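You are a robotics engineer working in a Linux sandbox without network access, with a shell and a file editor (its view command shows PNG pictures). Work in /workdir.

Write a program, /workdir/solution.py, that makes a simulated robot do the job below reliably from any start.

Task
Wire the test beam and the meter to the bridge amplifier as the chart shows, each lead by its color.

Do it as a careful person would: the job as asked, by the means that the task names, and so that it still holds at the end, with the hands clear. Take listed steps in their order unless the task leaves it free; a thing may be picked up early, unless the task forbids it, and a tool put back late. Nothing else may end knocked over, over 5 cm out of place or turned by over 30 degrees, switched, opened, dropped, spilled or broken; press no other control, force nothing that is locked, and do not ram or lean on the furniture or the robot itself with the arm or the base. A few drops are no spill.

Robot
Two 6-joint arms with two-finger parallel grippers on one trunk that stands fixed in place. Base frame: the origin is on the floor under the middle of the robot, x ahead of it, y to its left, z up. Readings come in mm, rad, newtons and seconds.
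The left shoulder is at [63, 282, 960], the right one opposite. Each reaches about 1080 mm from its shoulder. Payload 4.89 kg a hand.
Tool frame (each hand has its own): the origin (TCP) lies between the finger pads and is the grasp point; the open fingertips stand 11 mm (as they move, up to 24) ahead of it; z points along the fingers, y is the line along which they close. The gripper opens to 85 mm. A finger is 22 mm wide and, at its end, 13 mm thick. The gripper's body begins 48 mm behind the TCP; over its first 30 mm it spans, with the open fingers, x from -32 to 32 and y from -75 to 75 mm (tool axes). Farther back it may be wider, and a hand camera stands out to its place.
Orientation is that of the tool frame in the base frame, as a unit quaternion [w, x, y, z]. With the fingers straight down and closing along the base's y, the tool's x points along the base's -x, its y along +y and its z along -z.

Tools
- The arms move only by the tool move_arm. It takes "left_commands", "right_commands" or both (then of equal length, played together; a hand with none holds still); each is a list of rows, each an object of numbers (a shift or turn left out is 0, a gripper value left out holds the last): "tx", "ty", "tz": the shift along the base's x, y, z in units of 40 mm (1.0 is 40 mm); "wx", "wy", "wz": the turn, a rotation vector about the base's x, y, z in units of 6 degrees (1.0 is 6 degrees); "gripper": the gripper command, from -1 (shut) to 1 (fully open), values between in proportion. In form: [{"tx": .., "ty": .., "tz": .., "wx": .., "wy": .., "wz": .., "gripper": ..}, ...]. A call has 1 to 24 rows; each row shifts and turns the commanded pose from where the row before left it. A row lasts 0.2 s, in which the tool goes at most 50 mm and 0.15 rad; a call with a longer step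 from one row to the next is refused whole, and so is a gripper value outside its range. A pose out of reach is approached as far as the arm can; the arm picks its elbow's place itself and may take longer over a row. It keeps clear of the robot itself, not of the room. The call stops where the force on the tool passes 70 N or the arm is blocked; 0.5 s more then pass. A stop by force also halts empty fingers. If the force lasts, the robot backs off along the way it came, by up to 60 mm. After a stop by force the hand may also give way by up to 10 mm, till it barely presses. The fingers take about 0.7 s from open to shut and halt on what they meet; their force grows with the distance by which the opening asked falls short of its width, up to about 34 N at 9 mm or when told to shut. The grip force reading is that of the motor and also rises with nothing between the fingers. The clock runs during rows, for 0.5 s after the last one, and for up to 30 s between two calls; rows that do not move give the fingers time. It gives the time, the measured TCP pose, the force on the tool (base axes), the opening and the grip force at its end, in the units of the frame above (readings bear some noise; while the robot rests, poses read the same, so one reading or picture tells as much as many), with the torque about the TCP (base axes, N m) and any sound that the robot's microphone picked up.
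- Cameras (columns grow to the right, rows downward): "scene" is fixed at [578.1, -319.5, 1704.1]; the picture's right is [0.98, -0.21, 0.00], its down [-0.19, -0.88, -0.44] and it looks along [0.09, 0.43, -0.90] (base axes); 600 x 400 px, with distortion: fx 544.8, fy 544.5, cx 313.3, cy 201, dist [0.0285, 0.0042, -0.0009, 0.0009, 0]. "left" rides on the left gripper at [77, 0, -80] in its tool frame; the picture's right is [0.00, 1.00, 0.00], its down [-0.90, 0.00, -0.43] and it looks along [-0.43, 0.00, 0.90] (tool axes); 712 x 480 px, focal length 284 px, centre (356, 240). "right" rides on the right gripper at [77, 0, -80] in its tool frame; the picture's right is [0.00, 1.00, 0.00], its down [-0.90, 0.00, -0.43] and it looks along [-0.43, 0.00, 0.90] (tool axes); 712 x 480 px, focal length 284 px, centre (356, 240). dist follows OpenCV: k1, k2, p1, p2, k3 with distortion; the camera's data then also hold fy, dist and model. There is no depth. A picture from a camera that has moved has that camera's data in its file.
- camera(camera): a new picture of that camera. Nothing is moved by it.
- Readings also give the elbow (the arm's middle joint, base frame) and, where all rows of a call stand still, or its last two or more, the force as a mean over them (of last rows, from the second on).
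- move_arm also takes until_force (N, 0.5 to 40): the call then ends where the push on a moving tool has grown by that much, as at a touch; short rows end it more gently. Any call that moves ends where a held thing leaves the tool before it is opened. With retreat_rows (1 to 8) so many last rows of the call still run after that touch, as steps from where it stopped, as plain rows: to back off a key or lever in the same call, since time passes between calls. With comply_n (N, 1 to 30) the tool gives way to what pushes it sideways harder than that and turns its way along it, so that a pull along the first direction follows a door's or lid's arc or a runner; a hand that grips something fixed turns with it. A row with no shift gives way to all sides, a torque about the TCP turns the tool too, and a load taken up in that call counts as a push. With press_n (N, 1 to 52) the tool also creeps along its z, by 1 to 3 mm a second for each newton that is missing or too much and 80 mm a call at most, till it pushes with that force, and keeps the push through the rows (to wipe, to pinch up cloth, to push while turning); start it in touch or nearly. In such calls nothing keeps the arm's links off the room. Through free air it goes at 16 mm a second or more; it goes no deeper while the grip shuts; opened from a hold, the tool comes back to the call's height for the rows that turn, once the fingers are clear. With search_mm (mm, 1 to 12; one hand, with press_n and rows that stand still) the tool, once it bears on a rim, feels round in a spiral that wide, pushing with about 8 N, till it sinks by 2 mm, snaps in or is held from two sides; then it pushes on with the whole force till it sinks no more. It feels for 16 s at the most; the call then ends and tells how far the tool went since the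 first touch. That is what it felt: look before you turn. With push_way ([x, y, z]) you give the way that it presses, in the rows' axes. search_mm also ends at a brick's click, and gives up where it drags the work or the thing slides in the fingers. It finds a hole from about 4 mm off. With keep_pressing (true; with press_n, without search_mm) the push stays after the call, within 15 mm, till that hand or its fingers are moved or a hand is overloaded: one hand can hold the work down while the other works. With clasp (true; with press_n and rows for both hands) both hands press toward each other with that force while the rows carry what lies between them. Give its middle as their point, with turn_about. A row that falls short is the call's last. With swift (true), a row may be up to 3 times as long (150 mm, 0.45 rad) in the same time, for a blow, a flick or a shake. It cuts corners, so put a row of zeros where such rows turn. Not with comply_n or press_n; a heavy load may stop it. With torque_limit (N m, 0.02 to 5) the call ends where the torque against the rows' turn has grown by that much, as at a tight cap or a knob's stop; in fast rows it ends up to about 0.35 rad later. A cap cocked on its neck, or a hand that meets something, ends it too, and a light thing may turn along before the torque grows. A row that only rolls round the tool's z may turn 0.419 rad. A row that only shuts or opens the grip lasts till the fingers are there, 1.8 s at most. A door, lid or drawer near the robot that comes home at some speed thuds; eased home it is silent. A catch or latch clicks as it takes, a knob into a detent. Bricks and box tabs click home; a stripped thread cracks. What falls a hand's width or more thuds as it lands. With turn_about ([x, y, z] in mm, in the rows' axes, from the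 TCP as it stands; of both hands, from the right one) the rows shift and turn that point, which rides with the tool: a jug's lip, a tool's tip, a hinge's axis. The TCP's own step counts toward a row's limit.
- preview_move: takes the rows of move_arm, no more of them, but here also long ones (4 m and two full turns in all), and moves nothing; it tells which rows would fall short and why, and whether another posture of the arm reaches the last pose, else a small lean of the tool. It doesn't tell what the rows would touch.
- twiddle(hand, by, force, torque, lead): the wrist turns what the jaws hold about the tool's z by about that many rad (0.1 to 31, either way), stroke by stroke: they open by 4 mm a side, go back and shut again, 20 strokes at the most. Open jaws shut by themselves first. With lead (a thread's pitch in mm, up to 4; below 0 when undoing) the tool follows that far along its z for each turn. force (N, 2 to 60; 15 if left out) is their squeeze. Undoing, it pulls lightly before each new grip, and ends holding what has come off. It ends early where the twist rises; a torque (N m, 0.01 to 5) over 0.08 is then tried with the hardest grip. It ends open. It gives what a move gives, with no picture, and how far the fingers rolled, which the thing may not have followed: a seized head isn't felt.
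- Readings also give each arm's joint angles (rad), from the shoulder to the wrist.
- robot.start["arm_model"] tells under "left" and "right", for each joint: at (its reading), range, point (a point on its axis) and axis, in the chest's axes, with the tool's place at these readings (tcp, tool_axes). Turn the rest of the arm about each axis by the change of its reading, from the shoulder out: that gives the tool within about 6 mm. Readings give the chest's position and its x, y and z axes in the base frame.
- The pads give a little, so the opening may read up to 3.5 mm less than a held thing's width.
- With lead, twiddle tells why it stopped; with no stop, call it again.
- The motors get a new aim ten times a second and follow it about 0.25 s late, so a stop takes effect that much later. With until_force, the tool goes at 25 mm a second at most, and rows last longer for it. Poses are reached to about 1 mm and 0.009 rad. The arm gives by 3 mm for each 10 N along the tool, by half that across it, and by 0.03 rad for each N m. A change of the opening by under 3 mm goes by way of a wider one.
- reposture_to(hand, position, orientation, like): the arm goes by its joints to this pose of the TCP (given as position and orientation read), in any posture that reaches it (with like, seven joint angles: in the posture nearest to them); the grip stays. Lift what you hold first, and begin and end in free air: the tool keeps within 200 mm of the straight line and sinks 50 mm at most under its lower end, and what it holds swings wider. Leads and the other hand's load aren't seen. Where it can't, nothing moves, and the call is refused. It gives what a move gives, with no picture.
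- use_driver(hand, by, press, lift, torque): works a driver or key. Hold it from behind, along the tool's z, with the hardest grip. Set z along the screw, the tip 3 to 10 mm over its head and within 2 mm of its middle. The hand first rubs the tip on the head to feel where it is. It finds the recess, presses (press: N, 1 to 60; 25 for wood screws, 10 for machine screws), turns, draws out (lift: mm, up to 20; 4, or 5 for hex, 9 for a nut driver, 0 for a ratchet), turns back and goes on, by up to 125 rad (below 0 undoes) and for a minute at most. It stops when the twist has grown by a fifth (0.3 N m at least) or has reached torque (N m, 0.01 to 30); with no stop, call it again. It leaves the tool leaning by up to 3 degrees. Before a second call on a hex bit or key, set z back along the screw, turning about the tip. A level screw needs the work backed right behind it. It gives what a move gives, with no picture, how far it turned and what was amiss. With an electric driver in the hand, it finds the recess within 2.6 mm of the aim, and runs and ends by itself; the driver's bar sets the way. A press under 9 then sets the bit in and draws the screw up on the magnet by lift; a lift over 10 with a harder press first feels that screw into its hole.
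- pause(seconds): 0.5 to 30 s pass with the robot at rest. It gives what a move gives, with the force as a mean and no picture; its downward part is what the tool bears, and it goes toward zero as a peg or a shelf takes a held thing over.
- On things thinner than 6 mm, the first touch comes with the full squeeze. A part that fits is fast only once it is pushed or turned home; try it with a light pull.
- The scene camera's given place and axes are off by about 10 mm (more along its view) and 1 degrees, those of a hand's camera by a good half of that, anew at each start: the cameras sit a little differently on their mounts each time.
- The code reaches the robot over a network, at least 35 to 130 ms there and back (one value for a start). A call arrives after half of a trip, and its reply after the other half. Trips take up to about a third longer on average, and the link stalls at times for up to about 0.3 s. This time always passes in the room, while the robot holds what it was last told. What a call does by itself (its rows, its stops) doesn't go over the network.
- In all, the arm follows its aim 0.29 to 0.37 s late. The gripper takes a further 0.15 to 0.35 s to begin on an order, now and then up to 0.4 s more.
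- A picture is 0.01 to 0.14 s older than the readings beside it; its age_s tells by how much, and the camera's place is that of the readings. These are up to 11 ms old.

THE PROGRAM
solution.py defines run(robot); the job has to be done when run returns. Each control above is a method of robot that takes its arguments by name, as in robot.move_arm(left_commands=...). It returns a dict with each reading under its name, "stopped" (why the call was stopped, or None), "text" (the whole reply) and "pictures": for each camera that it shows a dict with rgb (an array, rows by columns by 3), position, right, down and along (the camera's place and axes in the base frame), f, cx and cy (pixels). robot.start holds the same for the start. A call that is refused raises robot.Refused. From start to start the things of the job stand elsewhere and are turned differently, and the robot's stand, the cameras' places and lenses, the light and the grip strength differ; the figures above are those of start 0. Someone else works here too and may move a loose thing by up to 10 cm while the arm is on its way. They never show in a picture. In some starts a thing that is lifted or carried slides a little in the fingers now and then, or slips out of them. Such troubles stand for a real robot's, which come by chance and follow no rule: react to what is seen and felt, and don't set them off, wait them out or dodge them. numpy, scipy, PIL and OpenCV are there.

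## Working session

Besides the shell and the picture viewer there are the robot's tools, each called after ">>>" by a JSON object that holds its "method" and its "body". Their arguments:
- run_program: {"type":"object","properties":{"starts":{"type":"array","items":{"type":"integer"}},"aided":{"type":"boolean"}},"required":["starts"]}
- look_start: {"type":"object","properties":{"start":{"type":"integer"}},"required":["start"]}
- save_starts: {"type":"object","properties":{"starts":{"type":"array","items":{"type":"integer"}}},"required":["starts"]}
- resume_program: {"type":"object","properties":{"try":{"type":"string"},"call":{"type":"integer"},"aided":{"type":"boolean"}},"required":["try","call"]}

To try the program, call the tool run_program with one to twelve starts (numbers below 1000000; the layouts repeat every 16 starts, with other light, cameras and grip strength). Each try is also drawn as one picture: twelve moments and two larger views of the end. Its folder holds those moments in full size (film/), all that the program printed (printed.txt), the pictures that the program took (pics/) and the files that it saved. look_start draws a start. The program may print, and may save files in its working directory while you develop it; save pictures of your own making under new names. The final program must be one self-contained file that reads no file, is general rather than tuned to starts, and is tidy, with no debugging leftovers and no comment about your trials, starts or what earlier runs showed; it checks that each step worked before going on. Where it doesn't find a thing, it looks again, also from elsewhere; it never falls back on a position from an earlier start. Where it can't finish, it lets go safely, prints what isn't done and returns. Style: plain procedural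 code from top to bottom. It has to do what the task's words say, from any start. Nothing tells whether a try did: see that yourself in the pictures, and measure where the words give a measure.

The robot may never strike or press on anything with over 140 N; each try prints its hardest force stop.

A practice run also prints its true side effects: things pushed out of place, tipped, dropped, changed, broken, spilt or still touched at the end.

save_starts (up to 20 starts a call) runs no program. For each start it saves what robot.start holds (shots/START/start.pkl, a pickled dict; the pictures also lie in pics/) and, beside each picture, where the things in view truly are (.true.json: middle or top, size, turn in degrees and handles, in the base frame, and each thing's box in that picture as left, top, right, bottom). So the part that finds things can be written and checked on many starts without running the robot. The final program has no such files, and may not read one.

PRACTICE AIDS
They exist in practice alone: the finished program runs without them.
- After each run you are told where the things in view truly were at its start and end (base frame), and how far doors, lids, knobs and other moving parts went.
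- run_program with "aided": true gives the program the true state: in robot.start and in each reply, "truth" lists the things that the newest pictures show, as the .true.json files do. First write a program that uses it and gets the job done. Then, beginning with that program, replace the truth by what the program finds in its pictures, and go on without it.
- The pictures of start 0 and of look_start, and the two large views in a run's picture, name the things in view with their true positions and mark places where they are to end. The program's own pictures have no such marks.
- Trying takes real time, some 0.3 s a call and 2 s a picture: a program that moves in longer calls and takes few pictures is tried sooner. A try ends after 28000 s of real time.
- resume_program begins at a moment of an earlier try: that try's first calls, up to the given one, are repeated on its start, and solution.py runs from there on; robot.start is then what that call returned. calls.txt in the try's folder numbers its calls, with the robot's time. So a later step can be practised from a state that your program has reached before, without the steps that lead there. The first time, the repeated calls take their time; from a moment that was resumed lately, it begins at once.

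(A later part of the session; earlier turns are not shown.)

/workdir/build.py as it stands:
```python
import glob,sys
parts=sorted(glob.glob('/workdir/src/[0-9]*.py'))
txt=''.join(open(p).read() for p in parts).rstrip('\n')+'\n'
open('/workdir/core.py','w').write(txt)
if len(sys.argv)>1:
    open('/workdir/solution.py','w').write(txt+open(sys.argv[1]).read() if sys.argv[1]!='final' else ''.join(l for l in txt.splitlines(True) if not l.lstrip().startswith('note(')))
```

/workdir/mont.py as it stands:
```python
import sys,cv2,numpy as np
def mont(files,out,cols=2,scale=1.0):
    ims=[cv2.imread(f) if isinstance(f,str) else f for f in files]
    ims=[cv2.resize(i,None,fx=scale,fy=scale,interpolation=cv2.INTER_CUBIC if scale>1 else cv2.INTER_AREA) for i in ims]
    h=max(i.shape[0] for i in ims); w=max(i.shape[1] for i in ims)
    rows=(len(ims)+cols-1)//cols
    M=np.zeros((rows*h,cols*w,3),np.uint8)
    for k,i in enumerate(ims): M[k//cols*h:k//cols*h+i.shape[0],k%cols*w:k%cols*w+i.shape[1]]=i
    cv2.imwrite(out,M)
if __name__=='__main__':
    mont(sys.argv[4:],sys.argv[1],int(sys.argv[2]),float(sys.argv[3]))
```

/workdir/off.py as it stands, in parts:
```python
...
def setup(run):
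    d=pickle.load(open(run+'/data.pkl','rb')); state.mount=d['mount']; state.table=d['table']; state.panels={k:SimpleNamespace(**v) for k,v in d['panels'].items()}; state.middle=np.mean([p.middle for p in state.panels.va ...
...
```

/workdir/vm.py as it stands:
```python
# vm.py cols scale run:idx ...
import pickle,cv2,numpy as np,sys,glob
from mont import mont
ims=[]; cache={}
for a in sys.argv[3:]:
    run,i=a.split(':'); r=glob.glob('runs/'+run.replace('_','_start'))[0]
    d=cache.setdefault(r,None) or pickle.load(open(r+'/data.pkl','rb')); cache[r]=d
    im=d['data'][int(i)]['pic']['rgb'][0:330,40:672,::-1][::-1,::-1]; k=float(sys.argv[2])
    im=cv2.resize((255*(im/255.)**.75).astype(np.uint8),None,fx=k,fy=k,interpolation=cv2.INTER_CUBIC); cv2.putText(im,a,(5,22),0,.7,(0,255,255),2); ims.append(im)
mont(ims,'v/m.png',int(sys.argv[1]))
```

>>> {"method": "run_program", "body": {"starts": [48,50,52,61,53,56], "aided": true}}

```text
start 48: the program ran to its end; ended at 1026 s after 564 calls; force stops 0; side effects: none; picture: runs/018_start48/film.png
truly, at the start (base frame, mm): red lead middle [612.0, -109.0, 743.0]; red plug middle [531.0, -26.0, 746.0], turned 27.0 degrees; red plug middle [595.0, 6.0, 746.0], turned 27.0 degrees; black lead middle [351.0, -43.0, 743.0]; black plug middle [379.0, 70.0, 746.0], turned -32.0 degrees; black plug middle [440.0, 32.0, 746.0], turned -32.0 degrees; green lead middle [841.0, -94.0, 743.0]; green plug middle [781.0, 5.0, 746.0], turned 13.0 degrees; green plug middle [850.0, 22.0, 746.0], turned 13.0 degrees; blue lead middle [686.0, -115.0, 744.0]; blue plug middle [666.0, -1.0, 746.0], turned -8.0 degrees; blue plug middle [737.0, -10.0, 746.0], turned -8.0 degrees; yellow lead middle [944.0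, -27.0, 743.0]; yellow plug middle [890.0, 14.0, 746.0], turned 7.0 degrees; wiring chart middle [731.0, 372.0, 873.0], turned -4.0 degrees
truly, at the end (base frame, mm): red lead middle [604.0, -5.0, 763.0]; red plug middle [517.0, 97.0, 785.0], turned 0.0 degrees; red plug middle [686.0, 96.0, 785.0], turned 0.0 degrees; black lead middle [610.0, 6.0, 771.0]; black plug middle [481.0, 97.0, 785.0], turned 1.0 degrees; black plug middle [722.0, 96.0, 785.0], turned -1.0 degrees; green lead middle [672.0, -5.0, 761.0]; green plug middle [589.0, 97.0, 785.0], turned 0.0 degrees; green plug middle [758.0, 96.0, 785.0], turned 0.0 degrees; blue lead middle [669.0, 6.0, 768.0]; blue plug middle [553.0, 97.0, 785.0], turned 1.0 degrees; blue plug middle [794.0, 96.0, 785.0], turned -1.0 degrees; yellow lead middle [884.0, 8.0, 755.0]; yellow plug middle [830.0, 97.0, 785.0], turned 0.0 degrees
All leads are wired as the chart shows.

start 50: the program ran to its end; ended at 1024 s after 561 calls; force stops 0; side effects: none; picture: runs/018_start50/film.png
truly, at the start (base frame, mm): red lead middle [453.0, -209.0, 743.0]; red plug middle [420.0, -97.0, 746.0], turned -2.0 degrees; red plug middle [492.0, -100.0, 746.0], turned -2.0 degrees; black lead middle [278.0, -194.0, 743.0]; black plug middle [293.0, -79.0, 746.0], turned -25.0 degrees; black plug middle [358.0, -109.0, 746.0], turned -25.0 degrees; green lead middle [740.0, -174.0, 743.0]; green plug middle [678.0, -76.0, 746.0], turned 15.0 degrees; green plug middle [747.0, -58.0, 746.0], turned 15.0 degrees; blue lead middle [582.0, -186.0, 743.0]; blue plug middle [543.0, -76.0, 746.0], turned 2.0 degrees; blue plug middle [614.0, -74.0, 746.0], turned 2.0 degrees; yellow lead middle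 [848.0, -126.0, 743.0]; yellow plug middle [810.0, -82.0, 746.0], turned -2.0 degrees; wiring chart middle [576.0, 274.0, 873.0], turned -8.0 degrees
truly, at the end (base frame, mm): red lead middle [503.0, -106.0, 761.0]; red plug middle [417.0, -4.0, 785.0], turned 0.0 degrees; red plug middle [586.0, -3.0, 785.0], turned 0.0 degrees; black lead middle [507.0, -95.0, 771.0]; black plug middle [381.0, -3.0, 785.0], turned 1.0 degrees; black plug middle [622.0, -5.0, 785.0], turned -1.0 degrees; green lead middle [574.0, -106.0, 764.0]; green plug middle [489.0, -4.0, 785.0], turned 0.0 degrees; green plug middle [658.0, -4.0, 785.0], turned 0.0 degrees; blue lead middle [569.0, -94.0, 766.0]; blue plug middle [453.0, -3.0, 785.0], turned 1.0 degrees; blue plug middle [694.0, -3.0, 785.0], turned -1.0 degrees; yellow lead middle [783.0, -92.0, 755.0]; yellow plug middle [730.0, -3.0, 785.0], turned 0.0 degrees; wiring chart middle [576.0, 274.0, 873.0], turned -8.0 degrees
All leads are wired as the chart shows.

start 52: the program ran to its end; ended at 1885 s after 1019 calls; force stops 0; side effects: none; picture: runs/018_start52/film.png
truly, at the start (base frame, mm): red lead middle [601.0, -261.0, 744.0]; red plug middle [573.0, -148.0, 746.0], turned -3.0 degrees; red plug middle [644.0, -153.0, 746.0], turned -4.0 degrees; black lead middle [540.0, -262.0, 742.0]; black plug middle [462.0, -176.0, 746.0], turned 24.0 degrees; black plug middle [527.0, -147.0, 746.0], turned 24.0 degrees; green lead middle [850.0, -210.0, 743.0]; green plug middle [807.0, -102.0, 746.0], turned 4.0 degrees; green plug middle [878.0, -97.0, 746.0], turned 4.0 degrees; blue lead middle [695.0, -233.0, 743.0]; blue plug middle [684.0, -117.0, 746.0], turned -13.0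 degrees; blue plug middle [754.0, -133.0, 746.0], turned -13.0 degrees; yellow lead middle [981.0, -166.0, 743.0]; yellow plug middle [947.0, -103.0, 746.0], turned -8.0 degrees; wiring chart middle [728.0, 241.0, 873.0], turned -3.0 degrees
truly, at the end (base frame, mm): red lead middle [652.0, -155.0, 761.0]; red plug middle [567.0, -53.0, 785.0], turned 0.0 degrees; red plug middle [736.0, -53.0, 785.0], turned 0.0 degrees; black lead middle [649.0, -136.0, 780.0]; black plug middle [772.0, -53.0, 785.0], turned -1.0 degrees; black plug middle [531.0, -53.0, 785.0], turned 179.0 degrees; green lead middle [721.0, -155.0, 763.0]; green plug middle [639.0, -53.0, 785.0], turned 0.0 degrees; green plug middle [808.0, -53.0, 785.0], turned 0.0 degrees; blue lead middle [716.0, -143.0, 765.0]; blue plug middle [603.0, -54.0, 785.0], turned 1.0 degrees; blue plug middle [844.0, -53.0, 785.0], turned -1.0 degrees; yellow lead middle [934.0, -142.0, 755.0]; yellow plug middle [880.0, -53.0, 785.0], turned 0.0 degrees
All leads are wired as the chart shows.

start 61: the program ran to its end; ended at 1276 s after 688 calls; force stops 0; side effects: none; picture: runs/018_start61/film.png
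truly, at the start (base frame, mm): red lead middle [619.0, -261.0, 743.0]; red plug middle [550.0, -167.0, 746.0], turned 18.0 degrees; red plug middle [618.0, -144.0, 746.0], turned 18.0 degrees; black lead middle [455.0, -297.0, 742.0]; black plug middle [427.0, -184.0, 746.0], turned -3.0 degrees; black plug middle [497.0, -189.0, 746.0], turned -3.0 degrees; green lead middle [828.0, -219.0, 743.0]; green plug middle [786.0, -111.0, 746.0], turned 3.0 degrees; green plug middle [857.0, -107.0, 746.0], turned 3.0 degrees; blue lead middle [705.0, -208.0, 743.0]; blue plug middle [670.0, -97.0, 746.0], turned -1.0 degrees; blue plug middle [742.0, -98.0, 746.0], turned -1.0 degrees; yellow lead middle [959.0, -171.0, 743.0]; yellow plug middle [917.0, -123.0, 746.0], turned 8.0 degrees; wiring chart middle [659.0, 202.0, 873.0], turned -1.0 degrees
truly, at the end (base frame, mm): red lead middle [603.0, -155.0, 760.0]; red plug middle [517.0, -53.0, 785.0], turned 0.0 degrees; red plug middle [686.0, -53.0, 785.0], turned 0.0 degrees; black lead middle [605.0, -145.0, 770.0]; black plug middle [481.0, -53.0, 785.0], turned 1.0 degrees; black plug middle [722.0, -54.0, 785.0], turned -1.0 degrees; green lead middle [679.0, -157.0, 764.0]; green plug middle [589.0, -54.0, 785.0], turned 0.0 degrees; green plug middle [758.0, -54.0, 785.0], turned 0.0 degrees; blue lead middle [668.0, -144.0, 766.0]; blue plug middle [553.0, -53.0, 785.0], turned 1.0 degrees; blue plug middle [794.0, -53.0, 785.0], turned -1.0 degrees; yellow lead middle [882.0, -142.0, 754.0]; yellow plug middle [830.0, -53.0, 785.0], turned 0.0 degrees
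All leads are wired as the chart shows.

start 53: the program ran to its end; ended at 889 s after 497 calls; force stops 0; side effects: none; picture: runs/018_start53/film.png
truly, at the start (base frame, mm): red lead middle [538.0, -101.0, 743.0]; red plug middle [531.0, 15.0, 746.0], turned -14.0 degrees; red plug middle [600.0, -3.0, 746.0], turned -14.0 degrees; black lead middle [379.0, -94.0, 743.0]; black plug middle [388.0, 21.0, 746.0], turned -23.0 degrees; black plug middle [454.0, -6.0, 746.0], turned -23.0 degrees; green lead middle [834.0, -77.0, 743.0]; green plug middle [765.0, 17.0, 746.0], turned 19.0 degrees; green plug middle [833.0, 39.0, 746.0], turned 19.0 degrees; blue lead middle [698.0, -62.0, 743.0]; blue plug middle [644.0, 41.0, 746.0], turned 10.0 degrees; blue plug middle [715.0, 53.0, 746.0], turned 10.0 degrees; yellow lead middle [930.0, -19.0, 743.0]; yellow plug middle [882.0, 39.0, 746.0], turned 0.0 degrees; wiring chart middle [660.0, 355.0, 873.0], turned 6.0 degrees
truly, at the end (base frame, mm): red lead middle [602.0, -2.0, 765.0]; red plug middle [517.0, 97.0, 785.0], turned 0.0 degrees; red plug middle [686.0, 97.0, 785.0], turned 0.0 degrees; black lead middle [606.0, 6.0, 768.0]; black plug middle [481.0, 97.0, 785.0], turned 1.0 degrees; black plug middle [722.0, 96.0, 785.0], turned -1.0 degrees; green lead middle [674.0, -5.0, 762.0]; green plug middle [589.0, 96.0, 785.0], turned 0.0 degrees; green plug middle [758.0, 97.0, 785.0], turned 0.0 degrees; blue lead middle [672.0, 5.0, 764.0]; blue plug middle [553.0, 96.0, 785.0], turned 1.0 degrees; blue plug middle [794.0, 96.0, 785.0], turned 0.0 degrees; yellow lead middle [885.0, 8.0, 754.0]; yellow plug middle [830.0, 97.0, 785.0], turned 0.0 degrees; wiring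 chart middle [660.0, 355.0, 873.0], turned 6.0 degrees
All leads are wired as the chart shows.

start 56: the program ran to its end; ended at 1000 s after 518 calls; force stops 0; side effects: none; picture: runs/018_start56/film.png
truly, at the start (base frame, mm): red lead middle [617.0, -176.0, 743.0]; red plug middle [548.0, -83.0, 746.0], turned 18.0 degrees; red plug middle [616.0, -60.0, 746.0], turned 18.0 degrees; black lead middle [426.0, -225.0, 742.0]; black plug middle [419.0, -109.0, 746.0], turned -14.0 degrees; black plug middle [488.0, -127.0, 746.0], turned -14.0 degrees; green lead middle [825.0, -171.0, 743.0]; green plug middle [789.0, -60.0, 746.0], turned 0.0 degrees; green plug middle [861.0, -61.0, 746.0], turned 0.0 degrees; blue lead middle [729.0, -225.0, 742.0]; blue plug middle [680.0, -119.0, 746.0], turned 7.0 degrees; blue plug middle [750.0, -110.0, 746.0], turned 7.0 degrees; yellow lead middle [943.0, -127.0, 743.0]; yellow plug middle [896.0, -85.0, 746.0], turned -1.0 degrees; wiring chart middle [802.0, 259.0, 873.0], turned 10.0 degrees
truly, at the end (base frame, mm): red lead middle [601.0, -105.0, 761.0]; red plug middle [517.0, -3.0, 785.0], turned 0.0 degrees; red plug middle [686.0, -3.0, 785.0], turned 0.0 degrees; black lead middle [606.0, -95.0, 772.0]; black plug middle [481.0, -4.0, 785.0], turned 1.0 degrees; black plug middle [722.0, -3.0, 785.0], turned -1.0 degrees; green lead middle [668.0, -106.0, 763.0]; green plug middle [589.0, -4.0, 785.0], turned 0.0 degrees; green plug middle [758.0, -4.0, 785.0], turned 0.0 degrees; blue lead middle [665.0, -94.0, 766.0]; blue plug middle [553.0, -3.0, 785.0], turned 1.0 degrees; blue plug middle [794.0, -4.0, 785.0], turned -1.0 degrees; yellow lead middle [884.0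, -93.0, 755.0]; yellow plug middle [830.0, -4.0, 785.0], turned 0.0 degrees
All leads are wired as the chart shows.
```

```bash
cd /workdir && python3 build.py final; for s in 48 50 52 61 53 56; do echo == $s; grep -h "FAULT\|caught\|released\|!!\|tugged 60" runs/018_start$s/log.txt | cut -c1-130; done
```

```text
== 48
c293 t512 v41 FAULT drop red amplifier 0.45 [645.9 -17.1 829.6] 0.00
c368 t657 v50 FAULT drop black amplifier 0.80 [666.0 46.8 828.9] 0.00
c386 t699 v52 tugged 60.0 [0.22 -0.15] 2.50
c432 t786 v58 FAULT drop black beam 0.37 [503.6 -38.4 829.7] 0.00
c524 t944 v67 FAULT snag (604.2 -12.9 772.7) (-1.50 4.40 1.30)
c526 t950 v67 caught (603.1 -12.2 822.7) (-0.90 2.40 -1.10)
c529 t959 v67 released (595.7 12.7 930.4) (-1.00 1.00 -0.30)
c536 t973 v68 FAULT snag (639.4 -22.8 773.0) (1.00 2.40 0.60)
c538 t978 v68 caught (638.5 -22.4 834.0) (0.50 4.00 -1.60)
c540 t985 v68 released (641.8 4.80 929.8) (-0.80 1.90 0.00)
c547 t1001 v69 FAULT snag (673.7 -16.5 772.6) (0.10 3.20 1.00)
c549 t1005 v69 caught (672.9 -15.3 817.4) (-0.70 4.10 -0.40)
c552 t1013 v69 released (669.5 10.9 929.6) (-0.20 -0.10 -0.20)
== 50
c137 t224 v23 FAULT drop blue amplifier 0.36 [643.3 -97.1 829.6] 0.00
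c157 !! stop None [1.5, -0.2, -0.2] ['heard: thud']
c159 t265 v26 FAULT drop blue amplifier 0.51 [665.6 -70.7 829.8] 0.00
c369 t662 v49 FAULT drop black amplifier 0.84 [579.8 -56.2 830.2] 0.00
c401 t732 v53 tugged 60.0 [-0.09 0.08] 1.50
c523 t945 v65 FAULT snag (551.5 -121.4 771.4) (1.20 4.90 0.40)
c525 t951 v65 caught (550.0 -121.3 826.9) (-1.20 3.50 -1.00)
c527 t958 v65 released (542.3 -94.4 929.9) (0.20 -0.80 0.10)
c534 t972 v66 FAULT snag (530.6 -123.1 771.5) (-0.50 2.70 0.60)
c536 t977 v66 caught (530.2 -122.6 820.8) (-0.90 2.00 -0.40)
c538 t984 v66 released (520.0 -95.7 929.7) (0.60 0.00 -1.10)
c545 t999 v67 FAULT snag (538.7 -124.9 771.4) (-0.90 3.80 1.00)
c547 t1004 v67 caught (538.9 -124.7 823.0) (1.10 3.00 -0.20)
c549 t1012 v67 released (547.5 -97.2 929.2) (0.20 -0.40 -0.20)
== 52
c138 !! stop None [0.9, 0.1, 0.2] ['heard: thud']
c140 t236 v23 FAULT drop blue amplifier 0.95 [838.1 -100.2 830.8] 0.00
c235 !! stop None [-0.1, -0.3, -1.2] ['heard: thud']
c237 t424 v35 FAULT drop blue amplifier 0.92 [841.5 -104.3 829.9] 0.10
c391 t720 v51 FAULT drop black amplifier 0.41 [629.5 -134.5 829.4] 0.00
c409 t759 v53 tugged 60.0 [0.01 -0.02] 1.20
c981 t1807 v96 FAULT snag (670.2 -187.8 771.1) (2.30 3.40 3.00)
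c984 t1817 v96 released (669.9 -188.8 927.1) (-0.10 0.20 -0.50)
c991 t1832 v97 FAULT snag (666.8 -169.7 771.5) (-1.20 4.10 1.70)
c993 t1836 v97 caught (667.1 -170.2 826.6) (-0.70 3.40 -1.90)
c996 t1845 v97 released (662.8 -145.0 927.9) (0.60 0.10 -0.10)
c1003 t1860 v98 FAULT snag (657.6 -174.8 771.7) (1.30 1.90 0.90)
c1005 t1866 v98 caught (656.9 -175.0 840.2) (1.00 3.20 -1.40)
c1007 t1873 v98 released (664.6 -148.5 930.2) (-0.90 0.50 -0.30)
== 61
c95 t152 v18 FAULT drop red beam 0.47 [538.7 -137.7 830.9] 0.00
c213 t385 v31 FAULT drop blue amplifier 0.43 [751.2 -150.3 829.9] 0.00
c311 t588 v42 FAULT drop green beam 0.68 [650.7 -140.6 830.5] 0.00
c648 t1190 v66 FAULT snag (616.4 -167.9 772.7) (-0.70 3.80 1.50)
c650 t1195 v66 caught (615.8 -168.7 823.2) (-0.40 3.20 -1.30)
c653 t1204 v66 released (613.6 -142.8 931.4) (0.40 -0.20 0.40)
c661 t1224 v67 FAULT snag (641.3 -250.6 772.7) (-1.20 -0.70 0.50)
c664 t1233 v67 released (641.2 -251.4 928.6) (1.10 0.10 0.40)
c671 t1249 v68 FAULT snag (653.2 -170.2 771.4) (0.50 2.50 1.70)
c673 t1254 v68 caught (652.5 -169.6 824.0) (0.00 3.60 -1.40)
c676 t1262 v68 released (653.3 -143.7 931.5) (0.30 0.50 -0.50)
== 53
c141 t228 v23 FAULT drop blue amplifier 0.40 [745.8 0.24 829.5] 0.00
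c192 t322 v29 FAULT drop blue beam 0.86 [568.6 37.1 830.2] 0.00
c261 t451 v37 FAULT drop green amplifier 0.53 [795.7 40.9 829.7] 0.10
c459 t806 v58 FAULT snag (658.0 -18.2 771.4) (0.70 2.00 1.20)
c461 t810 v58 caught (657.6 -17.1 824.7) (-0.10 4.40 -1.10)
c463 t818 v58 released (657.7 10.4 928.2) (0.40 -0.30 0.10)
c470 t832 v59 FAULT snag (636.6 -27.4 774.2) (1.40 3.10 0.60)
c472 t842 v59 caught (636.7 -26.7 829.9) (1.00 3.30 -1.00)
c474 t850 v59 released (644.4 -0.40 930.4) (0.60 0.10 0.10)
c481 t864 v60 FAULT snag (644.8 -24.9 772.3) (0.60 4.20 0.50)
c483 t869 v60 caught (644.6 -23.8 832.0) (-0.40 2.30 -0.80)
c485 t877 v60 released (640.9 3.10 928.1) (-0.10 -0.70 -0.40)
== 56
c90 t145 v18 FAULT drop red beam 0.71 [528.3 -58.5 830.5] 0.10
c191 t340 v30 FAULT drop blue amplifier 0.82 [783.9 -56.8 829.7] 0.00
c338 t641 v45 FAULT drop green amplifier 0.85 [769.1 -48.4 829.9] 0.10
c480 t918 v59 FAULT snag (626.3 -122.6 771.5) (-0.70 4.80 0.90)
c482 t923 v59 caught (626.4 -122.6 828.7) (-0.80 3.00 -1.10)
c484 t931 v59 released (619.5 -96.1 930.3) (0.00 0.40 -0.20)
c491 t946 v60 FAULT snag (637.3 -124.5 772.0) (-0.60 4.10 1.70)
c493 t951 v60 caught (636.5 -124.0 828.6) (-0.40 4.80 -1.50)
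c495 t959 v60 released (635.0 -96.8 930.0) (-0.50 0.30 -0.40)
c502 t974 v61 FAULT snag (624.1 -123.5 771.8) (-0.50 2.80 0.90)
c504 t979 v61 caught (623.9 -122.1 838.1) (-0.50 2.70 -0.90)
c506 t986 v61 released (619.8 -95.6 930.5) (0.20 -0.10 -0.60)
```

```bash
cd /workdir && grep -v "pairs\|leads (\|in socket\|touch\|tug plans\|seen again" runs/018_start52/log.txt | awk '/black/{f=1} f' | cut -c1-150 | sed -n 1,120p
```

```text
c41 t51 v12 wiring {'red': [('beam', 1), ('amplifier', 0)], 'black': [('beam', 0), ('amplifier', 1)], 'green': [('beam', 3), ('amplifier', 2)], 'blue'
c44 t54 v13 lead red (([572.3 -158.0] 87.8 0.87) ([643.4 -163.1] 85.7 0.84))
c47 t62 v14 grasp [643.0 -162.1 745.6] 85.7 0.91 (15 85.7) mess 0.00
c58 t81 v15 seen 0.41 side 0.82 tip -1.53 edges 0.66
c67 t98 v15 snap 15.8 [-0.90 -12.7 0.20]
c67 t98 v15 home [1.04 0.00 0.20] 0 0
c67 t98 v15 outcome red amplifier True
c74 t107 v16 lead red (([576.1 -153.3] 130.2 0.87))
c77 t116 v17 grasp [575.1 -151.9 745.6] 129.6 0.90 (15 129.6) mess 0.00
c87 t133 v18 seen 0.00 side 0.91 tip -4.33 edges 0.66
c95 t147 v18 snap 16.9 [-1.90 -12.7 0.60]
c95 t147 v18 home [0.94 1.12 0.40] 0 0
c95 t147 v18 outcome red beam True
c102 t156 v19 lead blue (([750.9 -142.8] 77.6 0.89) ([681.1 -127.1] 77.8 0.86))
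c105 t164 v20 tug 17.0 [651.7 -221.5 741.1] 72.6 2 75.0 to [697.0 -235.8 745.6]
c115 t185 v20 tugged 15.0 [0.10 0.28] 0.30
c122 t199 v21 lead blue (([686.8 -237.2] 99.2 0.92) ([744.9 -190.9] 94.8 0.91))
c125 t207 v22 grasp [744.6 -190.8 745.6] 94.8 0.94 (15 94.8) mess 0.00
c135 t224 v23 seen 0.27 side 0.77 tip -3.13 edges 0.64
c138 !! stop None [0.9, 0.1, 0.2] ['heard: thud']
c140 t236 v23 FAULT drop blue amplifier 0.95 [838.1 -100.2 830.8] 0.00
c140 t236 v23 outcome blue amplifier False
c140 t236 v23 lay down [744.6 -235.8 745.6] False False
c145 t246 v24 lead blue (([683.1 -225.2] 153.3 0.91) ([830.1 -91.8] 99.8 0.91))
c148 t254 v25 grasp [830.1 -90.5 745.6] 100.4 0.92 (15 100.4) mess 88.0
c151 t257 v26 tug 4.00 [835.4 -125.4 742.7] 98.3 2 10.0 to [846.2 -220.8 745.6]
c161 t279 v26 tugged 15.0 [-0.20 -0.50] 2.40
c168 t293 v27 lead blue (([844.2 -219.7] 92.7 0.93) ([684.5 -226.4] 134.6 0.93))
c171 t300 v28 grasp [683.9 -225.6 745.6] 134.6 0.94 (15 134.6) mess 124.0
c174 t303 v29 tug 4.00 [708.7 -250.1 742.7] 133.9 2 10.0 to [715.8 -235.8 745.6]
c183 t320 v29 tugged 15.0 [-0.07 -0.02] 2.50
c190 t334 v30 lead blue (([717.6 -237.3] 95.4 0.91) ([844.0 -219.7] 90.7 0.91))
c193 t342 v31 grasp [717.4 -236.8 745.6] 95.4 0.91 (15 95.4) mess 0.00
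c204 t359 v32 seen 0.14 side 0.91 tip -3.13 edges 0.69
c213 t378 v32 snap 14.4 [-0.20 -9.00 -0.70]
c213 t378 v32 home [0.64 -1.47 0.20] 0 0
c213 t378 v32 outcome blue beam True
c220 t388 v33 lead blue (([829.6 -211.2] 12.0 0.95))
c223 t396 v34 grasp [829.6 -210.4 745.6] 12.0 0.94 (15 12.0) mess 16.0
c233 t414 v35 seen -0.35 side 0.06 tip -3.13 edges 0.72
c235 !! stop None [-0.1, -0.3, -1.2] ['heard: thud']
c237 t424 v35 FAULT drop blue amplifier 0.92 [841.5 -104.3 829.9] 0.10
c237 t424 v35 outcome blue amplifier False
c237 t424 v35 lay down [733.6 -220.8 745.6] False False
c242 t434 v36 lead blue (([837.3 -88.4] 32.1 0.92))
c245 t443 v37 grasp [836.4 -88.4 745.6] 34.2 0.90 (32 49.2) mess 0.00
c253 t460 v37 outcome blue amplifier False
c255 t468 v37 lay down [740.4 -205.8 745.6] True True
c264 t487 v38 lead blue (([741.5 -204.4] 51.8 0.92))
c267 t495 v39 grasp [741.4 -203.3 745.6] 52.4 0.92 (15 52.4) mess 0.00
c278 t513 v40 seen 0.14 side 0.53 tip -2.33 edges 0.70
c288 t533 v40 snap 15.8 [-2.20 -15.0 0.00]
c288 t533 v40 home [1.04 0.01 0.10] 0 0
c288 t533 v40 outcome blue amplifier True
c295 t542 v41 lead green (([878.0 -107.3] 92.7 0.89) ([807.1 -112.0] 93.3 0.71))
c298 t548 v42 tug 9.00 [809.4 -171.0 741.2] 84.1 2 35.0 to [806.9 -235.8 745.6]
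c309 t571 v42 tugged 15.0 [-0.07 0.06] 2.80
c316 t584 v43 lead green (([875.3 -138.9] 94.8 0.90) ([795.7 -233.2] 103.6 0.87))
c319 t591 v44 grasp [795.7 -232.4 745.6] 103.6 0.89 (15 103.6) mess 0.00
c329 t608 v45 seen -0.00 side 1.09 tip -3.53 edges 0.62
c339 t630 v45 snap 15.7 [2.20 -13.4 1.30]
c339 t630 v45 home [0.84 -0.02 0.40] 0 0
c339 t630 v45 outcome green beam True
c346 t638 v46 lead green (([862.6 -137.9] 33.3 0.89))
c349 t646 v47 grasp [862.4 -137.6 745.6] 33.3 0.89 (15 33.3) mess 0.00
c358 t663 v48 seen 0.14 side 0.16 tip -3.13 edges 0.73
c367 t678 v48 snap 15.2 [0.30 -11.4 0.50]
c367 t678 v48 home [0.84 -0.57 0.30] 0 0
c367 t678 v48 outcome green amplifier True
c374 t687 v49 lead black (([530.7 -156.4] 113.8 0.95) ([465.4 -185.3] 114.4 0.93))
c377 t693 v50 grasp [529.6 -155.2 745.6] 114.1 0.91 (15 114.1) mess 0.00
c387 t710 v51 seen -0.13 side 1.24 tip -0.73 edges 0.77
c391 t720 v51 FAULT drop black amplifier 0.41 [629.5 -134.5 829.4] 0.00
c391 t720 v51 outcome black amplifier False
c391 t720 v51 lay down [529.5 -235.8 745.6] False False
c396 t730 v52 lead black (([467.8 -183.4] 133.1 0.95) ([641.8 -125.4] 78.2 0.59))
c399 t735 v53 tug 16.0 [635.4 -178.6 741.3] 93.1 2 30.0 to [594.4 -235.8 745.6]
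c409 t759 v53 tugged 60.0 [0.01 -0.02] 1.20
c416 t775 v54 lead black (([470.0 -189.1] 113.0 0.96) ([609.4 -237.3] 76.6 0.91))
c419 t780 v55 grasp [609.2 -236.8 745.6] 79.6 0.90 (15 79.6) mess 20.0
c429 t796 v56 seen 1.57 side 0.80 tip -8.20 edges 0.52
c435 t813 v56 miss 0.72 [0.50 -9.60 0.70]
c446 t826 v56 miss 9.27 [-2.50 -21.8 1.20]
c451 t834 v56 miss 0.26 [0.70 -8.30 0.60]
c456 t840 v56 miss 0.73 [-0.60 -10.9 1.00]
c460 t845 v56 miss 0.59 [-0.10 -8.80 1.00]
c461 t846 v56 outcome black amplifier False
c465 t861 v56 lay down [577.2 -235.8 745.6] True True
c474 t880 v57 lead black (([577.7 -236.3] 85.1 0.93) ([505.4 -195.8] 97.1 0.93))
c477 t886 v58 grasp [578.3 -235.8 745.6] 89.6 0.91 (15 89.6) mess 0.00
c487 t903 v59 seen 1.52 side 1.26 tip -9.47 edges 0.67
c487 t903 v59 outcome black amplifier False
c488 t906 v59 lay down [546.3 -235.8 745.6] True True
c497 t926 v60 lead black (([544.5 -236.5] 84.5 0.94) ([504.7 -197.9] 87.7 0.92))
c500 t931 v61 grasp [544.9 -236.1 745.6] 89.8 0.92 (15 89.8) mess 0.00
c510 t948 v62 seen 1.29 side 1.09 tip -9.80 edges 0.68
c510 t948 v62 outcome black amplifier False
c511 t951 v62 lay down [576.9 -235.8 745.6] True True
c520 t971 v63 lead black (([577.7 -236.4] 87.7 0.93) ([504.3 -198.0] 85.1 0.91))
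c523 t976 v64 grasp [577.5 -236.1 745.6] 91.6 0.91 (15 91.6) mess 0.00
c533 t993 v65 seen 1.43 side 1.14 tip -9.00 edges 0.54
c533 t993 v65 outcome black amplifier False
c534 t996 v65 lay down [545.5 -235.8 745.6] True True
c543 t1016 v66 lead black (([543.8 -236.1] 84.6 0.93) ([504.1 -198.3] 84.6 0.91))
c546 t1022 v67 grasp [544.4 -235.3 745.6] 89.2 0.93 (15 89.2) mess 0.00
c556 t1040 v68 seen 1.44 side 1.21 tip -9.80 edges 0.72
c568 t1065 v68 miss 9.72 [-0.20 -20.4 0.10]
c578 t1078 v68 miss 9.79 [-2.00 -22.2 -0.30]
c582 t1084 v68 miss 0.88 [-1.20 -8.20 0.70]
c588 t1091 v68 miss 2.28 [-2.50 -9.70 3.40]
c593 t1097 v68 miss 1.25 [-2.10 -8.20 0.40]
c594 t1099 v68 outcome black amplifier False
c598 t1114 v68 lay down [576.4 -235.8 745.6] True True
c607 t1133 v69 lead black (([573.7 -235.7] 87.1 0.94) ([520.2 -198.8] 94.2 0.92))
c610 t1139 v70 grasp [574.1 -235.3 745.6] 91.0 0.92 (15 91.0) mess 0.00
c620 t1156 v71 seen 1.44 side 1.12 tip -9.80 edges 0.58
c627 t1174 v71 miss 1.01 [0.60 -9.10 0.40]
c637 t1186 v71 miss 9.82 [-1.90 -22.0 0.70]
c642 t1193 v71 miss 0.74 [0.20 -9.30 -0.10]
c647 t1199 v71 miss 1.24 [-2.40 -8.30 1.10]
```

```bash
cd /workdir && grep -v "pairs\|leads (\|touch\|tug plans\|seen again" runs/018_start52/log.txt | awk '/^c647/{f=1} f' | cut -c1-150 | sed -n 1,90p; python3 vm.py 3 0.8 018_52:51 018_52:55 018_52:56 018_52:62 018_52:67 018_52:68
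```

```text
c647 t1199 v71 miss 1.24 [-2.40 -8.30 1.10]
c651 t1204 v71 miss 1.03 [-1.30 -8.30 2.20]
c652 t1205 v71 outcome black amplifier False
c656 t1220 v71 lay down [558.1 -205.8 745.6] True True
c665 t1240 v72 lead yellow (([945.4 -112.4] 81.3 0.98))
c668 t1246 v73 grasp [945.1 -111.6 745.6] 82.2 0.95 (15 82.2) mess 0.00
c678 t1263 v74 seen 0.00 side 0.56 tip -0.80 edges 0.68
c687 t1278 v74 snap 15.9 [-1.10 -12.0 -1.40]
c687 t1278 v74 home [0.84 0.07 0.80] 0 0
c687 t1278 v74 outcome yellow amplifier True
c694 t1288 v75 lead black (([558.5 -207.4] 90.4 0.96) ([525.6 -196.2] 91.6 0.91))
c697 t1293 v76 grasp [558.8 -207.2 745.6] 92.7 0.93 (15 92.7) mess 0.00
c707 t1310 v77 seen 1.03 side 1.31 tip -7.40 edges 0.62
c715 t1330 v77 miss 0.43 [-1.10 -12.1 0.60]
c725 t1342 v77 miss 9.55 [-2.00 -22.6 0.80]
c729 t1348 v77 miss 0.39 [-1.40 -8.20 0.00]
c740 t1361 v77 miss 9.44 [-0.60 -20.7 3.60]
c744 t1367 v77 miss 0.53 [-1.30 -8.50 1.20]
c745 t1368 v77 outcome black amplifier False
c749 t1383 v77 lay down [574.8 -235.8 745.6] True True
c758 t1402 v78 lead black (([576.4 -237.0] 91.6 0.93) ([536.4 -198.4] 90.4 0.91))
c761 t1407 v79 grasp [576.5 -236.1 745.6] 96.0 0.91 (15 96.0) mess 0.00
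c771 t1425 v80 seen 1.92 side 1.06 tip -10.2 edges 0.66
c783 t1450 v80 miss 9.95 [-1.30 -21.2 0.80]
c793 t1462 v80 miss 10.1 [-1.70 -21.7 2.40]
c799 t1470 v80 miss 0.84 [-1.60 -10.4 1.50]
c805 t1478 v80 miss 2.10 [-2.00 -10.1 3.40]
c811 t1485 v80 miss 1.18 [-0.20 -11.9 1.00]
c812 t1486 v80 outcome black amplifier False
c815 t1500 v80 lay down [608.5 -235.8 745.6] True True
c824 t1519 v81 lead black (([606.3 -236.8] 87.2 0.92) ([543.7 -197.9] 95.4 0.91))
c827 t1524 v82 grasp [606.5 -236.3 745.6] 89.8 0.92 (15 89.8) mess 8.00
c837 t1541 v83 seen 1.38 side 1.03 tip -10.2 edges 0.69
c843 t1558 v83 miss 1.04 [-0.40 -10.0 0.30]
c855 t1572 v83 miss 9.85 [-0.40 -24.4 1.10]
c860 t1579 v83 miss 0.60 [-2.90 -10.1 3.40]
c865 t1585 v83 miss 0.87 [0.70 -8.90 -0.20]
c870 t1591 v83 miss 0.94 [-0.80 -9.80 1.10]
c871 t1593 v83 outcome black amplifier False
c875 t1610 v83 lay down [510.5 -235.8 745.6] True True
c884 t1629 v84 lead black (([538.3 -201.1] 64.6 0.97) ([516.0 -240.3] -120.7 0.75))
c887 t1634 v85 grasp [537.6 -200.1 745.6] 64.4 0.94 (15 64.4) mess 4.00
c897 t1652 v86 seen -0.48 side 0.97 tip -2.33 edges 0.78
c908 t1676 v86 snap 15.6 [-0.60 -12.6 -0.80]
c908 t1676 v86 home [0.64 -0.18 -0.10] 0 0
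c908 t1676 v86 outcome black amplifier True
c915 t1684 v87 in socket red beam 1.00 0.56 -1.68
c915 t1684 v87 in socket black beam 0.78 0.25 -2.30
c915 t1684 v87 in socket green beam 1.00 0.72 -1.68
c915 t1684 v87 in socket blue beam 1.00 0.49 -0.37
c918 t1688 v88 in socket red amplifier 1.00 0.62 0.53
c918 t1688 v88 in socket black amplifier 1.00 0.77 -0.34
c918 t1688 v88 in socket green amplifier 1.00 0.62 -0.53
c918 t1688 v88 in socket blue amplifier 1.00 0.70 -0.87
c918 t1688 v88 in socket yellow amplifier 1.00 0.68 -0.34
c921 t1692 v89 lead black (([642.6 -206.0] 178.2 0.84))
c924 t1696 v90 grasp [643.2 -206.3 745.6] 172.6 0.79 (15 172.6) mess 260.0
c930 t1703 v92 grasp [642.8 -206.2 745.6] 172.3 0.84 (15 172.3) mess 268.0
c940 t1722 v93 seen 0.35 side 0.95 tip -9.47 edges 0.73
c940 t1722 v93 outcome black beam False
c941 t1726 v93 lay down [674.8 -235.8 745.6] True True
c950 t1745 v94 lead black (([674.0 -234.5] 156.6 0.94))
c953 t1750 v95 grasp [673.4 -233.8 745.6] 156.6 0.94 (15 156.6) mess 8.00
c963 t1768 v96 seen -0.27 side 1.09 tip -1.53 edges 0.80
c973 t1789 v96 snap 16.8 [2.50 -9.00 0.60]
c973 t1789 v96 home [0.54 1.06 0.70] 0 0
c973 t1789 v96 outcome black beam True
c981 t1807 v96 FAULT snag (670.2 -187.8 771.1) (2.30 3.40 3.00)
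c984 t1817 v96 released (669.9 -188.8 927.1) (-0.10 0.20 -0.50)
c991 t1832 v97 FAULT snag (666.8 -169.7 771.5) (-1.20 4.10 1.70)
c993 t1836 v97 caught (667.1 -170.2 826.6) (-0.70 3.40 -1.90)
c996 t1845 v97 released (662.8 -145.0 927.9) (0.60 0.10 -0.10)
c1003 t1860 v98 FAULT snag (657.6 -174.8 771.7) (1.30 1.90 0.90)
c1005 t1866 v98 caught (656.9 -175.0 840.2) (1.00 3.20 -1.40)
c1007 t1873 v98 released (664.6 -148.5 930.2) (-0.90 0.50 -0.30)
c1012 t1877 v100 in socket red beam 1.00 0.57 -1.50
c1012 t1877 v100 in socket black beam 1.00 0.76 -1.32
c1012 t1877 v100 in socket green beam 1.00 0.71 -1.50
c1012 t1877 v100 in socket blue beam 1.00 0.51 -0.34
c1015 t1880 v101 in socket red amplifier 1.00 0.59 -0.18
c1015 t1880 v101 in socket black amplifier 1.00 0.74 -0.52
c1015 t1880 v101 in socket green amplifier 1.00 0.67 -0.53
c1015 t1880 v101 in socket blue amplifier 1.00 0.69 -1.05
c1015 t1880 v101 in socket yellow amplifier 1.00 0.71 -0.52
```

View /workdir/v/m.png

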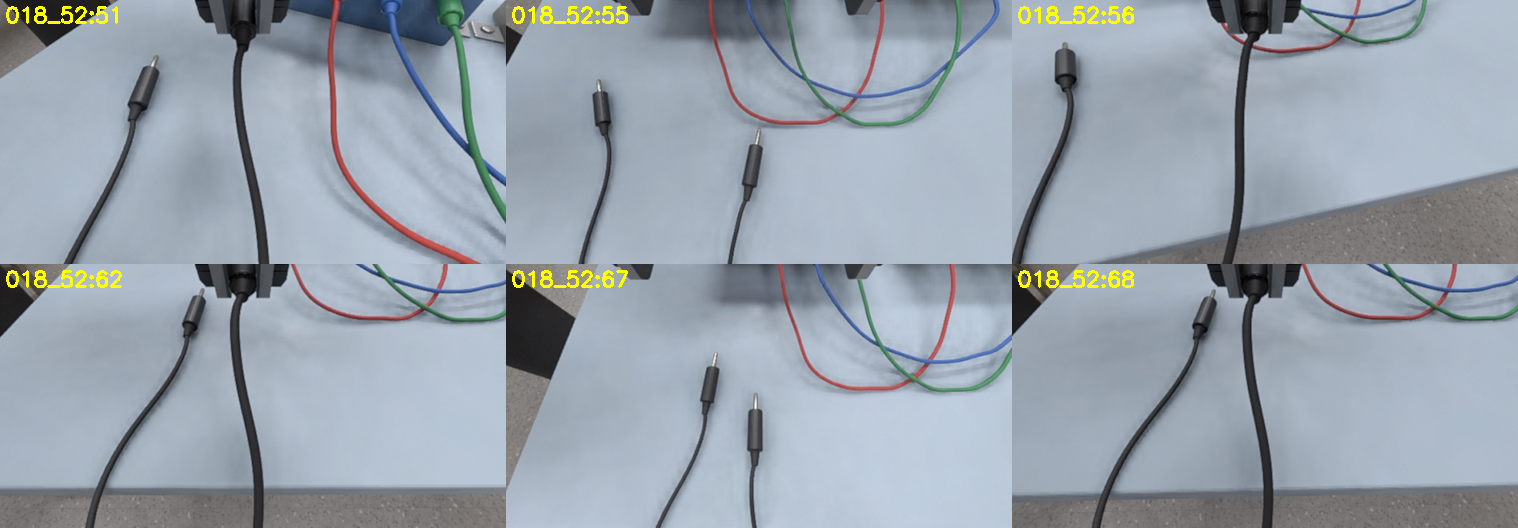

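```bash
cd /workdir && cat > t22.py <<'E'
# in-hand measurement against the truth
from off import *
import re
rows=[]
for run in sorted(glob.glob('runs/015_start*')+glob.glob('runs/018_start*')):
    d=setup(run); last=None
    for line in open(run+'/log.txt'):
        w=line.split()
        if len(w)>3 and w[3]=='lead': color=w[4]
        if len(w)>3 and w[3]=='grasp': gv=int(w[2][1:]); gxy=np.array([float(w[4][1:]),float(w[5])]); tilt=re.search(r'\((\d+) ',line); tilt=tilt and int(tilt.group(1))
        if len(w)>4 and w[3]=='seen' and w[4]!='again':
            i=int(w[2][1:]); e=d['data'][i]; pos,axes=e['hand']
            pl=[t for t in (e['truth'] or []) if t['name']==color+' plug']
            p0=[t for t in (d['data'][gv]['truth'] or []) if t['name']==color+' plug']
            if not pl or not p0: continue
            t=min(pl,key=lambda t:np.linalg.norm(np.array(t['centre'])-pos)); t0=min(p0,key=lambda t:np.linalg.norm(np.array(t['centre'][:2])-gxy))
            if np.linalg.norm(np.array(t['centre'])-pos)>40: continue
            rows.append((run[5:8]+run[-2:],i,color,tilt,float(w[4]),float(w[8]),float(w[10]),t0['tilt'],t0['centre'][2],t['tilt'],t['centre'][2]-pos[2],t['foot_top_z']))
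for r in rows:
    if r[5]<-5 or r[5]>1 or abs(r[7]-90)>2 or abs(r[9]-90)>2: print(r)
A=np.array([r[3:11] for r in rows],float); print(len(A))
ok=(abs(A[:,6]-90)<=1); print('level ones: tip',A[ok,2].mean(),A[ok,2].std(),'seen',A[ok,1].mean(),A[ok,1].std(),'dz',A[ok,7].mean())
E
python3 t22.py
```

```text
('01548', 50, 'black', 15, 0.41, 3.53, 0.55, 90, 746.0, 90, np.float64(-20.200000000000045), [802.0, 816.0])
('01550', 74, 'red', 15, 0.68, 3.6, 0.54, 90, 747.0, 90, np.float64(-21.899999999999977), [800.0, 816.0])
('01553', 32, 'blue', 24, 0.27, 2.33, 0.68, 90, 747.0, 91, np.float64(-20.200000000000045), [802.0, 817.0])
('01556', 50, 'green', 15, -1.04, -5.13, 0.76, 90, 746.0, 90, np.float64(-21.5), [799.0, 817.0])
('01561', 40, 'green', 15, -0.27, 1.6, 0.67, 90, 747.0, 90, np.float64(-20.5), [802.0, 816.0])
('01561', 43, 'green', 15, 1.45, -5.87, 0.49, 81, 748.0, 82, np.float64(-19.700000000000045), [798.0, 820.0])
('01561', 46, 'green', 15, 1.71, -4.33, 0.49, 82, 747.0, 83, np.float64(-19.200000000000045), [799.0, 820.0])
('01561', 49, 'green', 15, 2.19, -2.33, 0.51, 83, 747.0, 83, np.float64(-20.399999999999977), [798.0, 820.0])
('01561', 52, 'green', 15, 2.19, -2.33, 0.55, 82, 747.0, 83, np.float64(-19.0), [799.0, 821.0])
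('01848', 50, 'black', 15, 0.0, 4.33, 0.63, 90, 746.0, 90, np.float64(-20.799999999999955), [803.0, 816.0])
('01852', 56, 'black', 15, 1.57, -8.2, 0.52, 80, 748.0, 80, np.float64(-19.899999999999977), [798.0, 823.0])
('01852', 59, 'black', 15, 1.52, -9.47, 0.67, 79, 748.0, 80, np.float64(-19.299999999999955), [797.0, 821.0])
('01852', 62, 'black', 15, 1.29, -9.8, 0.68, 79, 748.0, 80, np.float64(-19.0), [799.0, 822.0])
('01852', 65, 'black', 15, 1.43, -9.0, 0.54, 80, 748.0, 80, np.float64(-19.0), [797.0, 822.0])
('01852', 68, 'black', 15, 1.44, -9.8, 0.72, 80, 748.0, 80, np.float64(-19.899999999999977), [798.0, 821.0])
('01852', 71, 'black', 15, 1.44, -9.8, 0.58, 79, 748.0, 79, np.float64(-19.200000000000045), [798.0, 821.0])
('01852', 77, 'black', 15, 1.03, -7.4, 0.62, 83, 747.0, 82, np.float64(-19.399999999999977), [799.0, 821.0])
('01852', 80, 'black', 15, 1.92, -10.2, 0.66, 79, 748.0, 79, np.float64(-18.600000000000023), [798.0, 822.0])
('01852', 83, 'black', 15, 1.38, -10.2, 0.69, 79, 748.0, 79, np.float64(-18.700000000000045), [798.0, 821.0])
('01852', 93, 'black', 15, 0.35, -9.47, 0.73, 69, 750.0, 79, np.float64(-18.5), [797.0, 824.0])
('01853', 32, 'blue', 24, -0.0, 3.53, 0.59, 90, 747.0, 90, np.float64(-21.200000000000045), [802.0, 816.0])
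('01856', 42, 'green', 15, -0.27, -5.13, 0.65, 90, 747.0, 90, np.float64(-19.899999999999977), [802.0, 815.0])
('01856', 50, 'green', 15, -0.55, -5.13, 0.68, 90, 747.0, 90, np.float64(-21.0), [801.0, 817.0])
('01861', 34, 'blue', 15, 3.09, 6.67, 0.73, 98, 752.0, 98, np.float64(-15.5), [803.0, 825.0])
('01861', 45, 'green', 15, 2.07, -3.13, 0.51, 82, 748.0, 83, np.float64(-19.799999999999955), [800.0, 821.0])
('01861', 51, 'green', 15, 0.82, -5.13, 0.51, 83, 747.0, 84, np.float64(-19.299999999999955), [801.0, 821.0])
('01861', 54, 'green', 15, 0.82, -4.33, 0.5, 83, 747.0, 84, np.float64(-19.899999999999977), [801.0, 822.0])
163
level ones: tip -1.9528965517241381 1.5657118760977788 seen -0.45931034482758615 0.39321601534089473 dz -20.516551724137933
```

```bash
cd /workdir && python3 - <<'E'
import glob,numpy as np
C=[]
for f in sorted(glob.glob('runs/01[234]_start*/log.txt')):
    L=[l.split() for l in open(f)]
    for k,w in enumerate(L):
        if len(w)>8 and w[3]=='seen' and w[4]!='again':
            c=float(w[4])-0.22*float(w[8]); C.append(c)
            if abs(c)>0.9: print(f[5:16],w[2],w[4],w[8],'c=%.2f'%c,[x[3] for x in L[k+1:k+8] if x[3] in('miss','snap','outcome')])
C=np.array(C); m=abs(C)<0.9; print(len(C),C[m].mean(),C[m].std())
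E
grep -v "pairs\|leads (\|touch\|tug plans\|seen again" runs/018_start61/log.txt | sed -n '/v43 /,/v56 /p' | cut -c1-120; python3 vm.py 3 0.8 018_61:44 018_61:45 018_61:50 015_61:42 015_61:48 018_61:33
```

```text
012_start34 v23 -1.31 -1.60 c=-0.96 ['snap', 'outcome']
012_start37 v32 -1.17 0.00 c=-1.17 ['snap', 'outcome']
012_start38 v18 -1.92 -3.13 c=-1.23 ['snap', 'outcome']
012_start40 v30 -1.43 0.00 c=-1.43 ['snap', 'outcome']
012_start40 v33 -1.17 -0.80 c=-0.99 ['snap', 'outcome']
012_start41 v15 -1.17 0.80 c=-1.35 ['snap', 'outcome']
012_start41 v33 -1.03 0.00 c=-1.03 ['snap', 'outcome']
012_start44 v27 0.27 -4.33 c=1.22 ['snap', 'outcome']
012_start44 v44 0.14 -3.87 c=0.99 ['snap', 'outcome']
012_start45 v34 -1.57 -1.53 c=-1.23 ['snap', 'outcome']
012_start46 v21 2.47 1.60 c=2.12 ['miss', 'miss', 'snap', 'outcome']
012_start46 v33 0.55 -5.87 c=1.84 ['miss', 'miss', 'miss', 'miss', 'miss', 'outcome']
012_start47 v32 -1.17 -0.80 c=-0.99 ['snap', 'outcome']
013_start48 v45 -0.27 5.13 c=-1.40 ['snap', 'outcome']
013_start50 v32 -1.17 0.00 c=-1.17 ['snap', 'outcome']
013_start51 v33 -1.17 0.00 c=-1.17 ['snap', 'outcome']
013_start51 v44 -3.36 14.1 c=-6.46 ['outcome']
013_start52 v18 0.27 -4.67 c=1.30 ['snap', 'outcome']
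013_start54 v41 -1.31 0.00 c=-1.31 ['snap', 'outcome']
013_start54 v57 -1.31 3.53 c=-2.09 ['snap', 'outcome']
013_start57 v18 -0.76 0.80 c=-0.94 ['snap', 'outcome']
013_start57 v27 -1.17 -0.80 c=-0.99 ['snap', 'outcome']
013_start62 v21 -1.45 -0.73 c=-1.29 ['snap', 'outcome']
013_start62 v35 0.76 -6.67 c=2.23 ['snap', 'outcome']
014_start55 v15 -1.31 -0.80 c=-1.13 ['snap', 'outcome']
014_start55 v50 -1.43 0.00 c=-1.43 ['snap', 'outcome']
014_start56 v24 0.41 -5.13 c=1.54 ['snap', 'outcome']
014_start56 v27 0.41 -3.87 c=1.26 ['snap', 'outcome']
014_start58 v18 0.01 -5.93 c=1.31 ['snap', 'outcome']
014_start58 v47 -1.30 -1.53 c=-0.96 ['snap', 'outcome']
014_start59 v56 -1.43 -1.60 c=-1.08 ['snap', 'outcome']
014_start60 v41 -0.35 4.67 c=-1.38 ['snap', 'outcome']
014_start61 v40 -1.57 -1.60 c=-1.22 ['snap', 'outcome']
014_start65 v15 -1.17 -0.80 c=-0.99 ['snap', 'outcome']
014_start65 v46 -1.17 -0.80 c=-0.99 ['snap', 'outcome']
014_start70 v50 -1.31 -1.53 c=-0.97 ['snap', 'outcome']
014_start73 v36 0.13 -6.67 c=1.60 ['miss', 'snap', 'outcome']
014_start78 v39 -0.27 -5.87 c=1.02 ['snap', 'outcome']
014_start78 v66 0.27 11.8 c=-2.33 ['outcome', 'outcome']
289 -0.15862764227642276 0.41021173816727075
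c316 t597 v43 lead green (([848.4 -121.2] 59.4 0.92) ([646.2 -125.8] 116.7 0.86))
c319 t604 v44 grasp [646.0 -126.6 746.7] 115.6 0.92 (15 115.6) mess 0.00
c329 t622 v45 seen 2.07 side 0.06 tip -3.13 edges 0.51
c337 t637 v45 miss 9.66 [-1.60 -21.2 3.60]
c345 t648 v45 miss 9.56 [-3.50 -20.5 2.80]
c349 t654 v45 miss 0.74 [1.00 -8.10 0.70]
c354 t661 v45 miss 1.92 [-2.20 -10.3 2.60]
c363 t673 v45 miss 9.83 [-1.10 -24.1 3.20]
c364 t675 v45 outcome green beam False
c366 t679 v45 lay down [662.0 -235.7 746.7] False True
c375 t699 v46 lead green (([836.3 -123.1] 52.4 0.93) ([647.3 -127.1] 116.1 0.85))
c378 t707 v47 grasp [836.4 -122.7 746.7] 53.0 0.93 (15 53.0) mess 0.00
c388 t725 v48 seen -0.27 side -0.41 tip 0.00 edges 0.65
c396 t740 v48 snap 15.2 [-0.70 -8.70 1.80]
c396 t740 v48 home [-0.41 -0.67 0.40] 0 0
c396 t740 v48 outcome green amplifier True
c403 t749 v49 lead green (([645.9 -127.1] 115.3 0.85))
c406 t756 v50 grasp [645.6 -127.5 746.7] 114.1 0.91 (15 114.1) mess 0.00
c416 t774 v51 seen 0.82 side -0.10 tip -5.13 edges 0.51
c424 t789 v51 miss 9.96 [-2.30 -22.2 1.70]
c433 t802 v51 miss 9.81 [-1.20 -20.7 0.70]
c438 t809 v51 miss 0.97 [0.30 -12.1 2.40]
c443 t815 v51 miss 0.92 [0.20 -12.0 -0.60]
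c452 t827 v51 miss 10.1 [-2.20 -21.0 1.10]
c453 t829 v51 outcome green beam False
c455 t834 v51 lay down [661.6 -235.7 746.7] False True
c464 t852 v52 lead green (([644.5 -128.6] 115.6 0.84))
c467 t859 v53 grasp [644.3 -129.0 746.7] 114.4 0.92 (15 114.4) mess 4.00
c477 t878 v54 seen 0.82 side 0.37 tip -4.33 edges 0.50
c486 t893 v54 miss 10.5 [-1.70 -22.4 4.20]
c494 t905 v54 miss 10.2 [-0.70 -22.0 1.10]
c498 t911 v54 miss 1.35 [0.00 -8.30 0.30]
c503 t917 v54 miss 1.88 [-2.30 -10.6 2.70]
c511 t928 v54 miss 10.7 [-0.30 -22.9 3.20]
c512 t930 v54 outcome green beam False
c515 t942 v54 lay down [660.3 -235.7 746.7] True True
c524 t962 v55 lead green (([658.1 -231.1] 124.4 0.91))
c527 t969 v56 grasp [658.0 -230.8 746.7] 124.4 0.92 (15 124.4) mess 20.0
```

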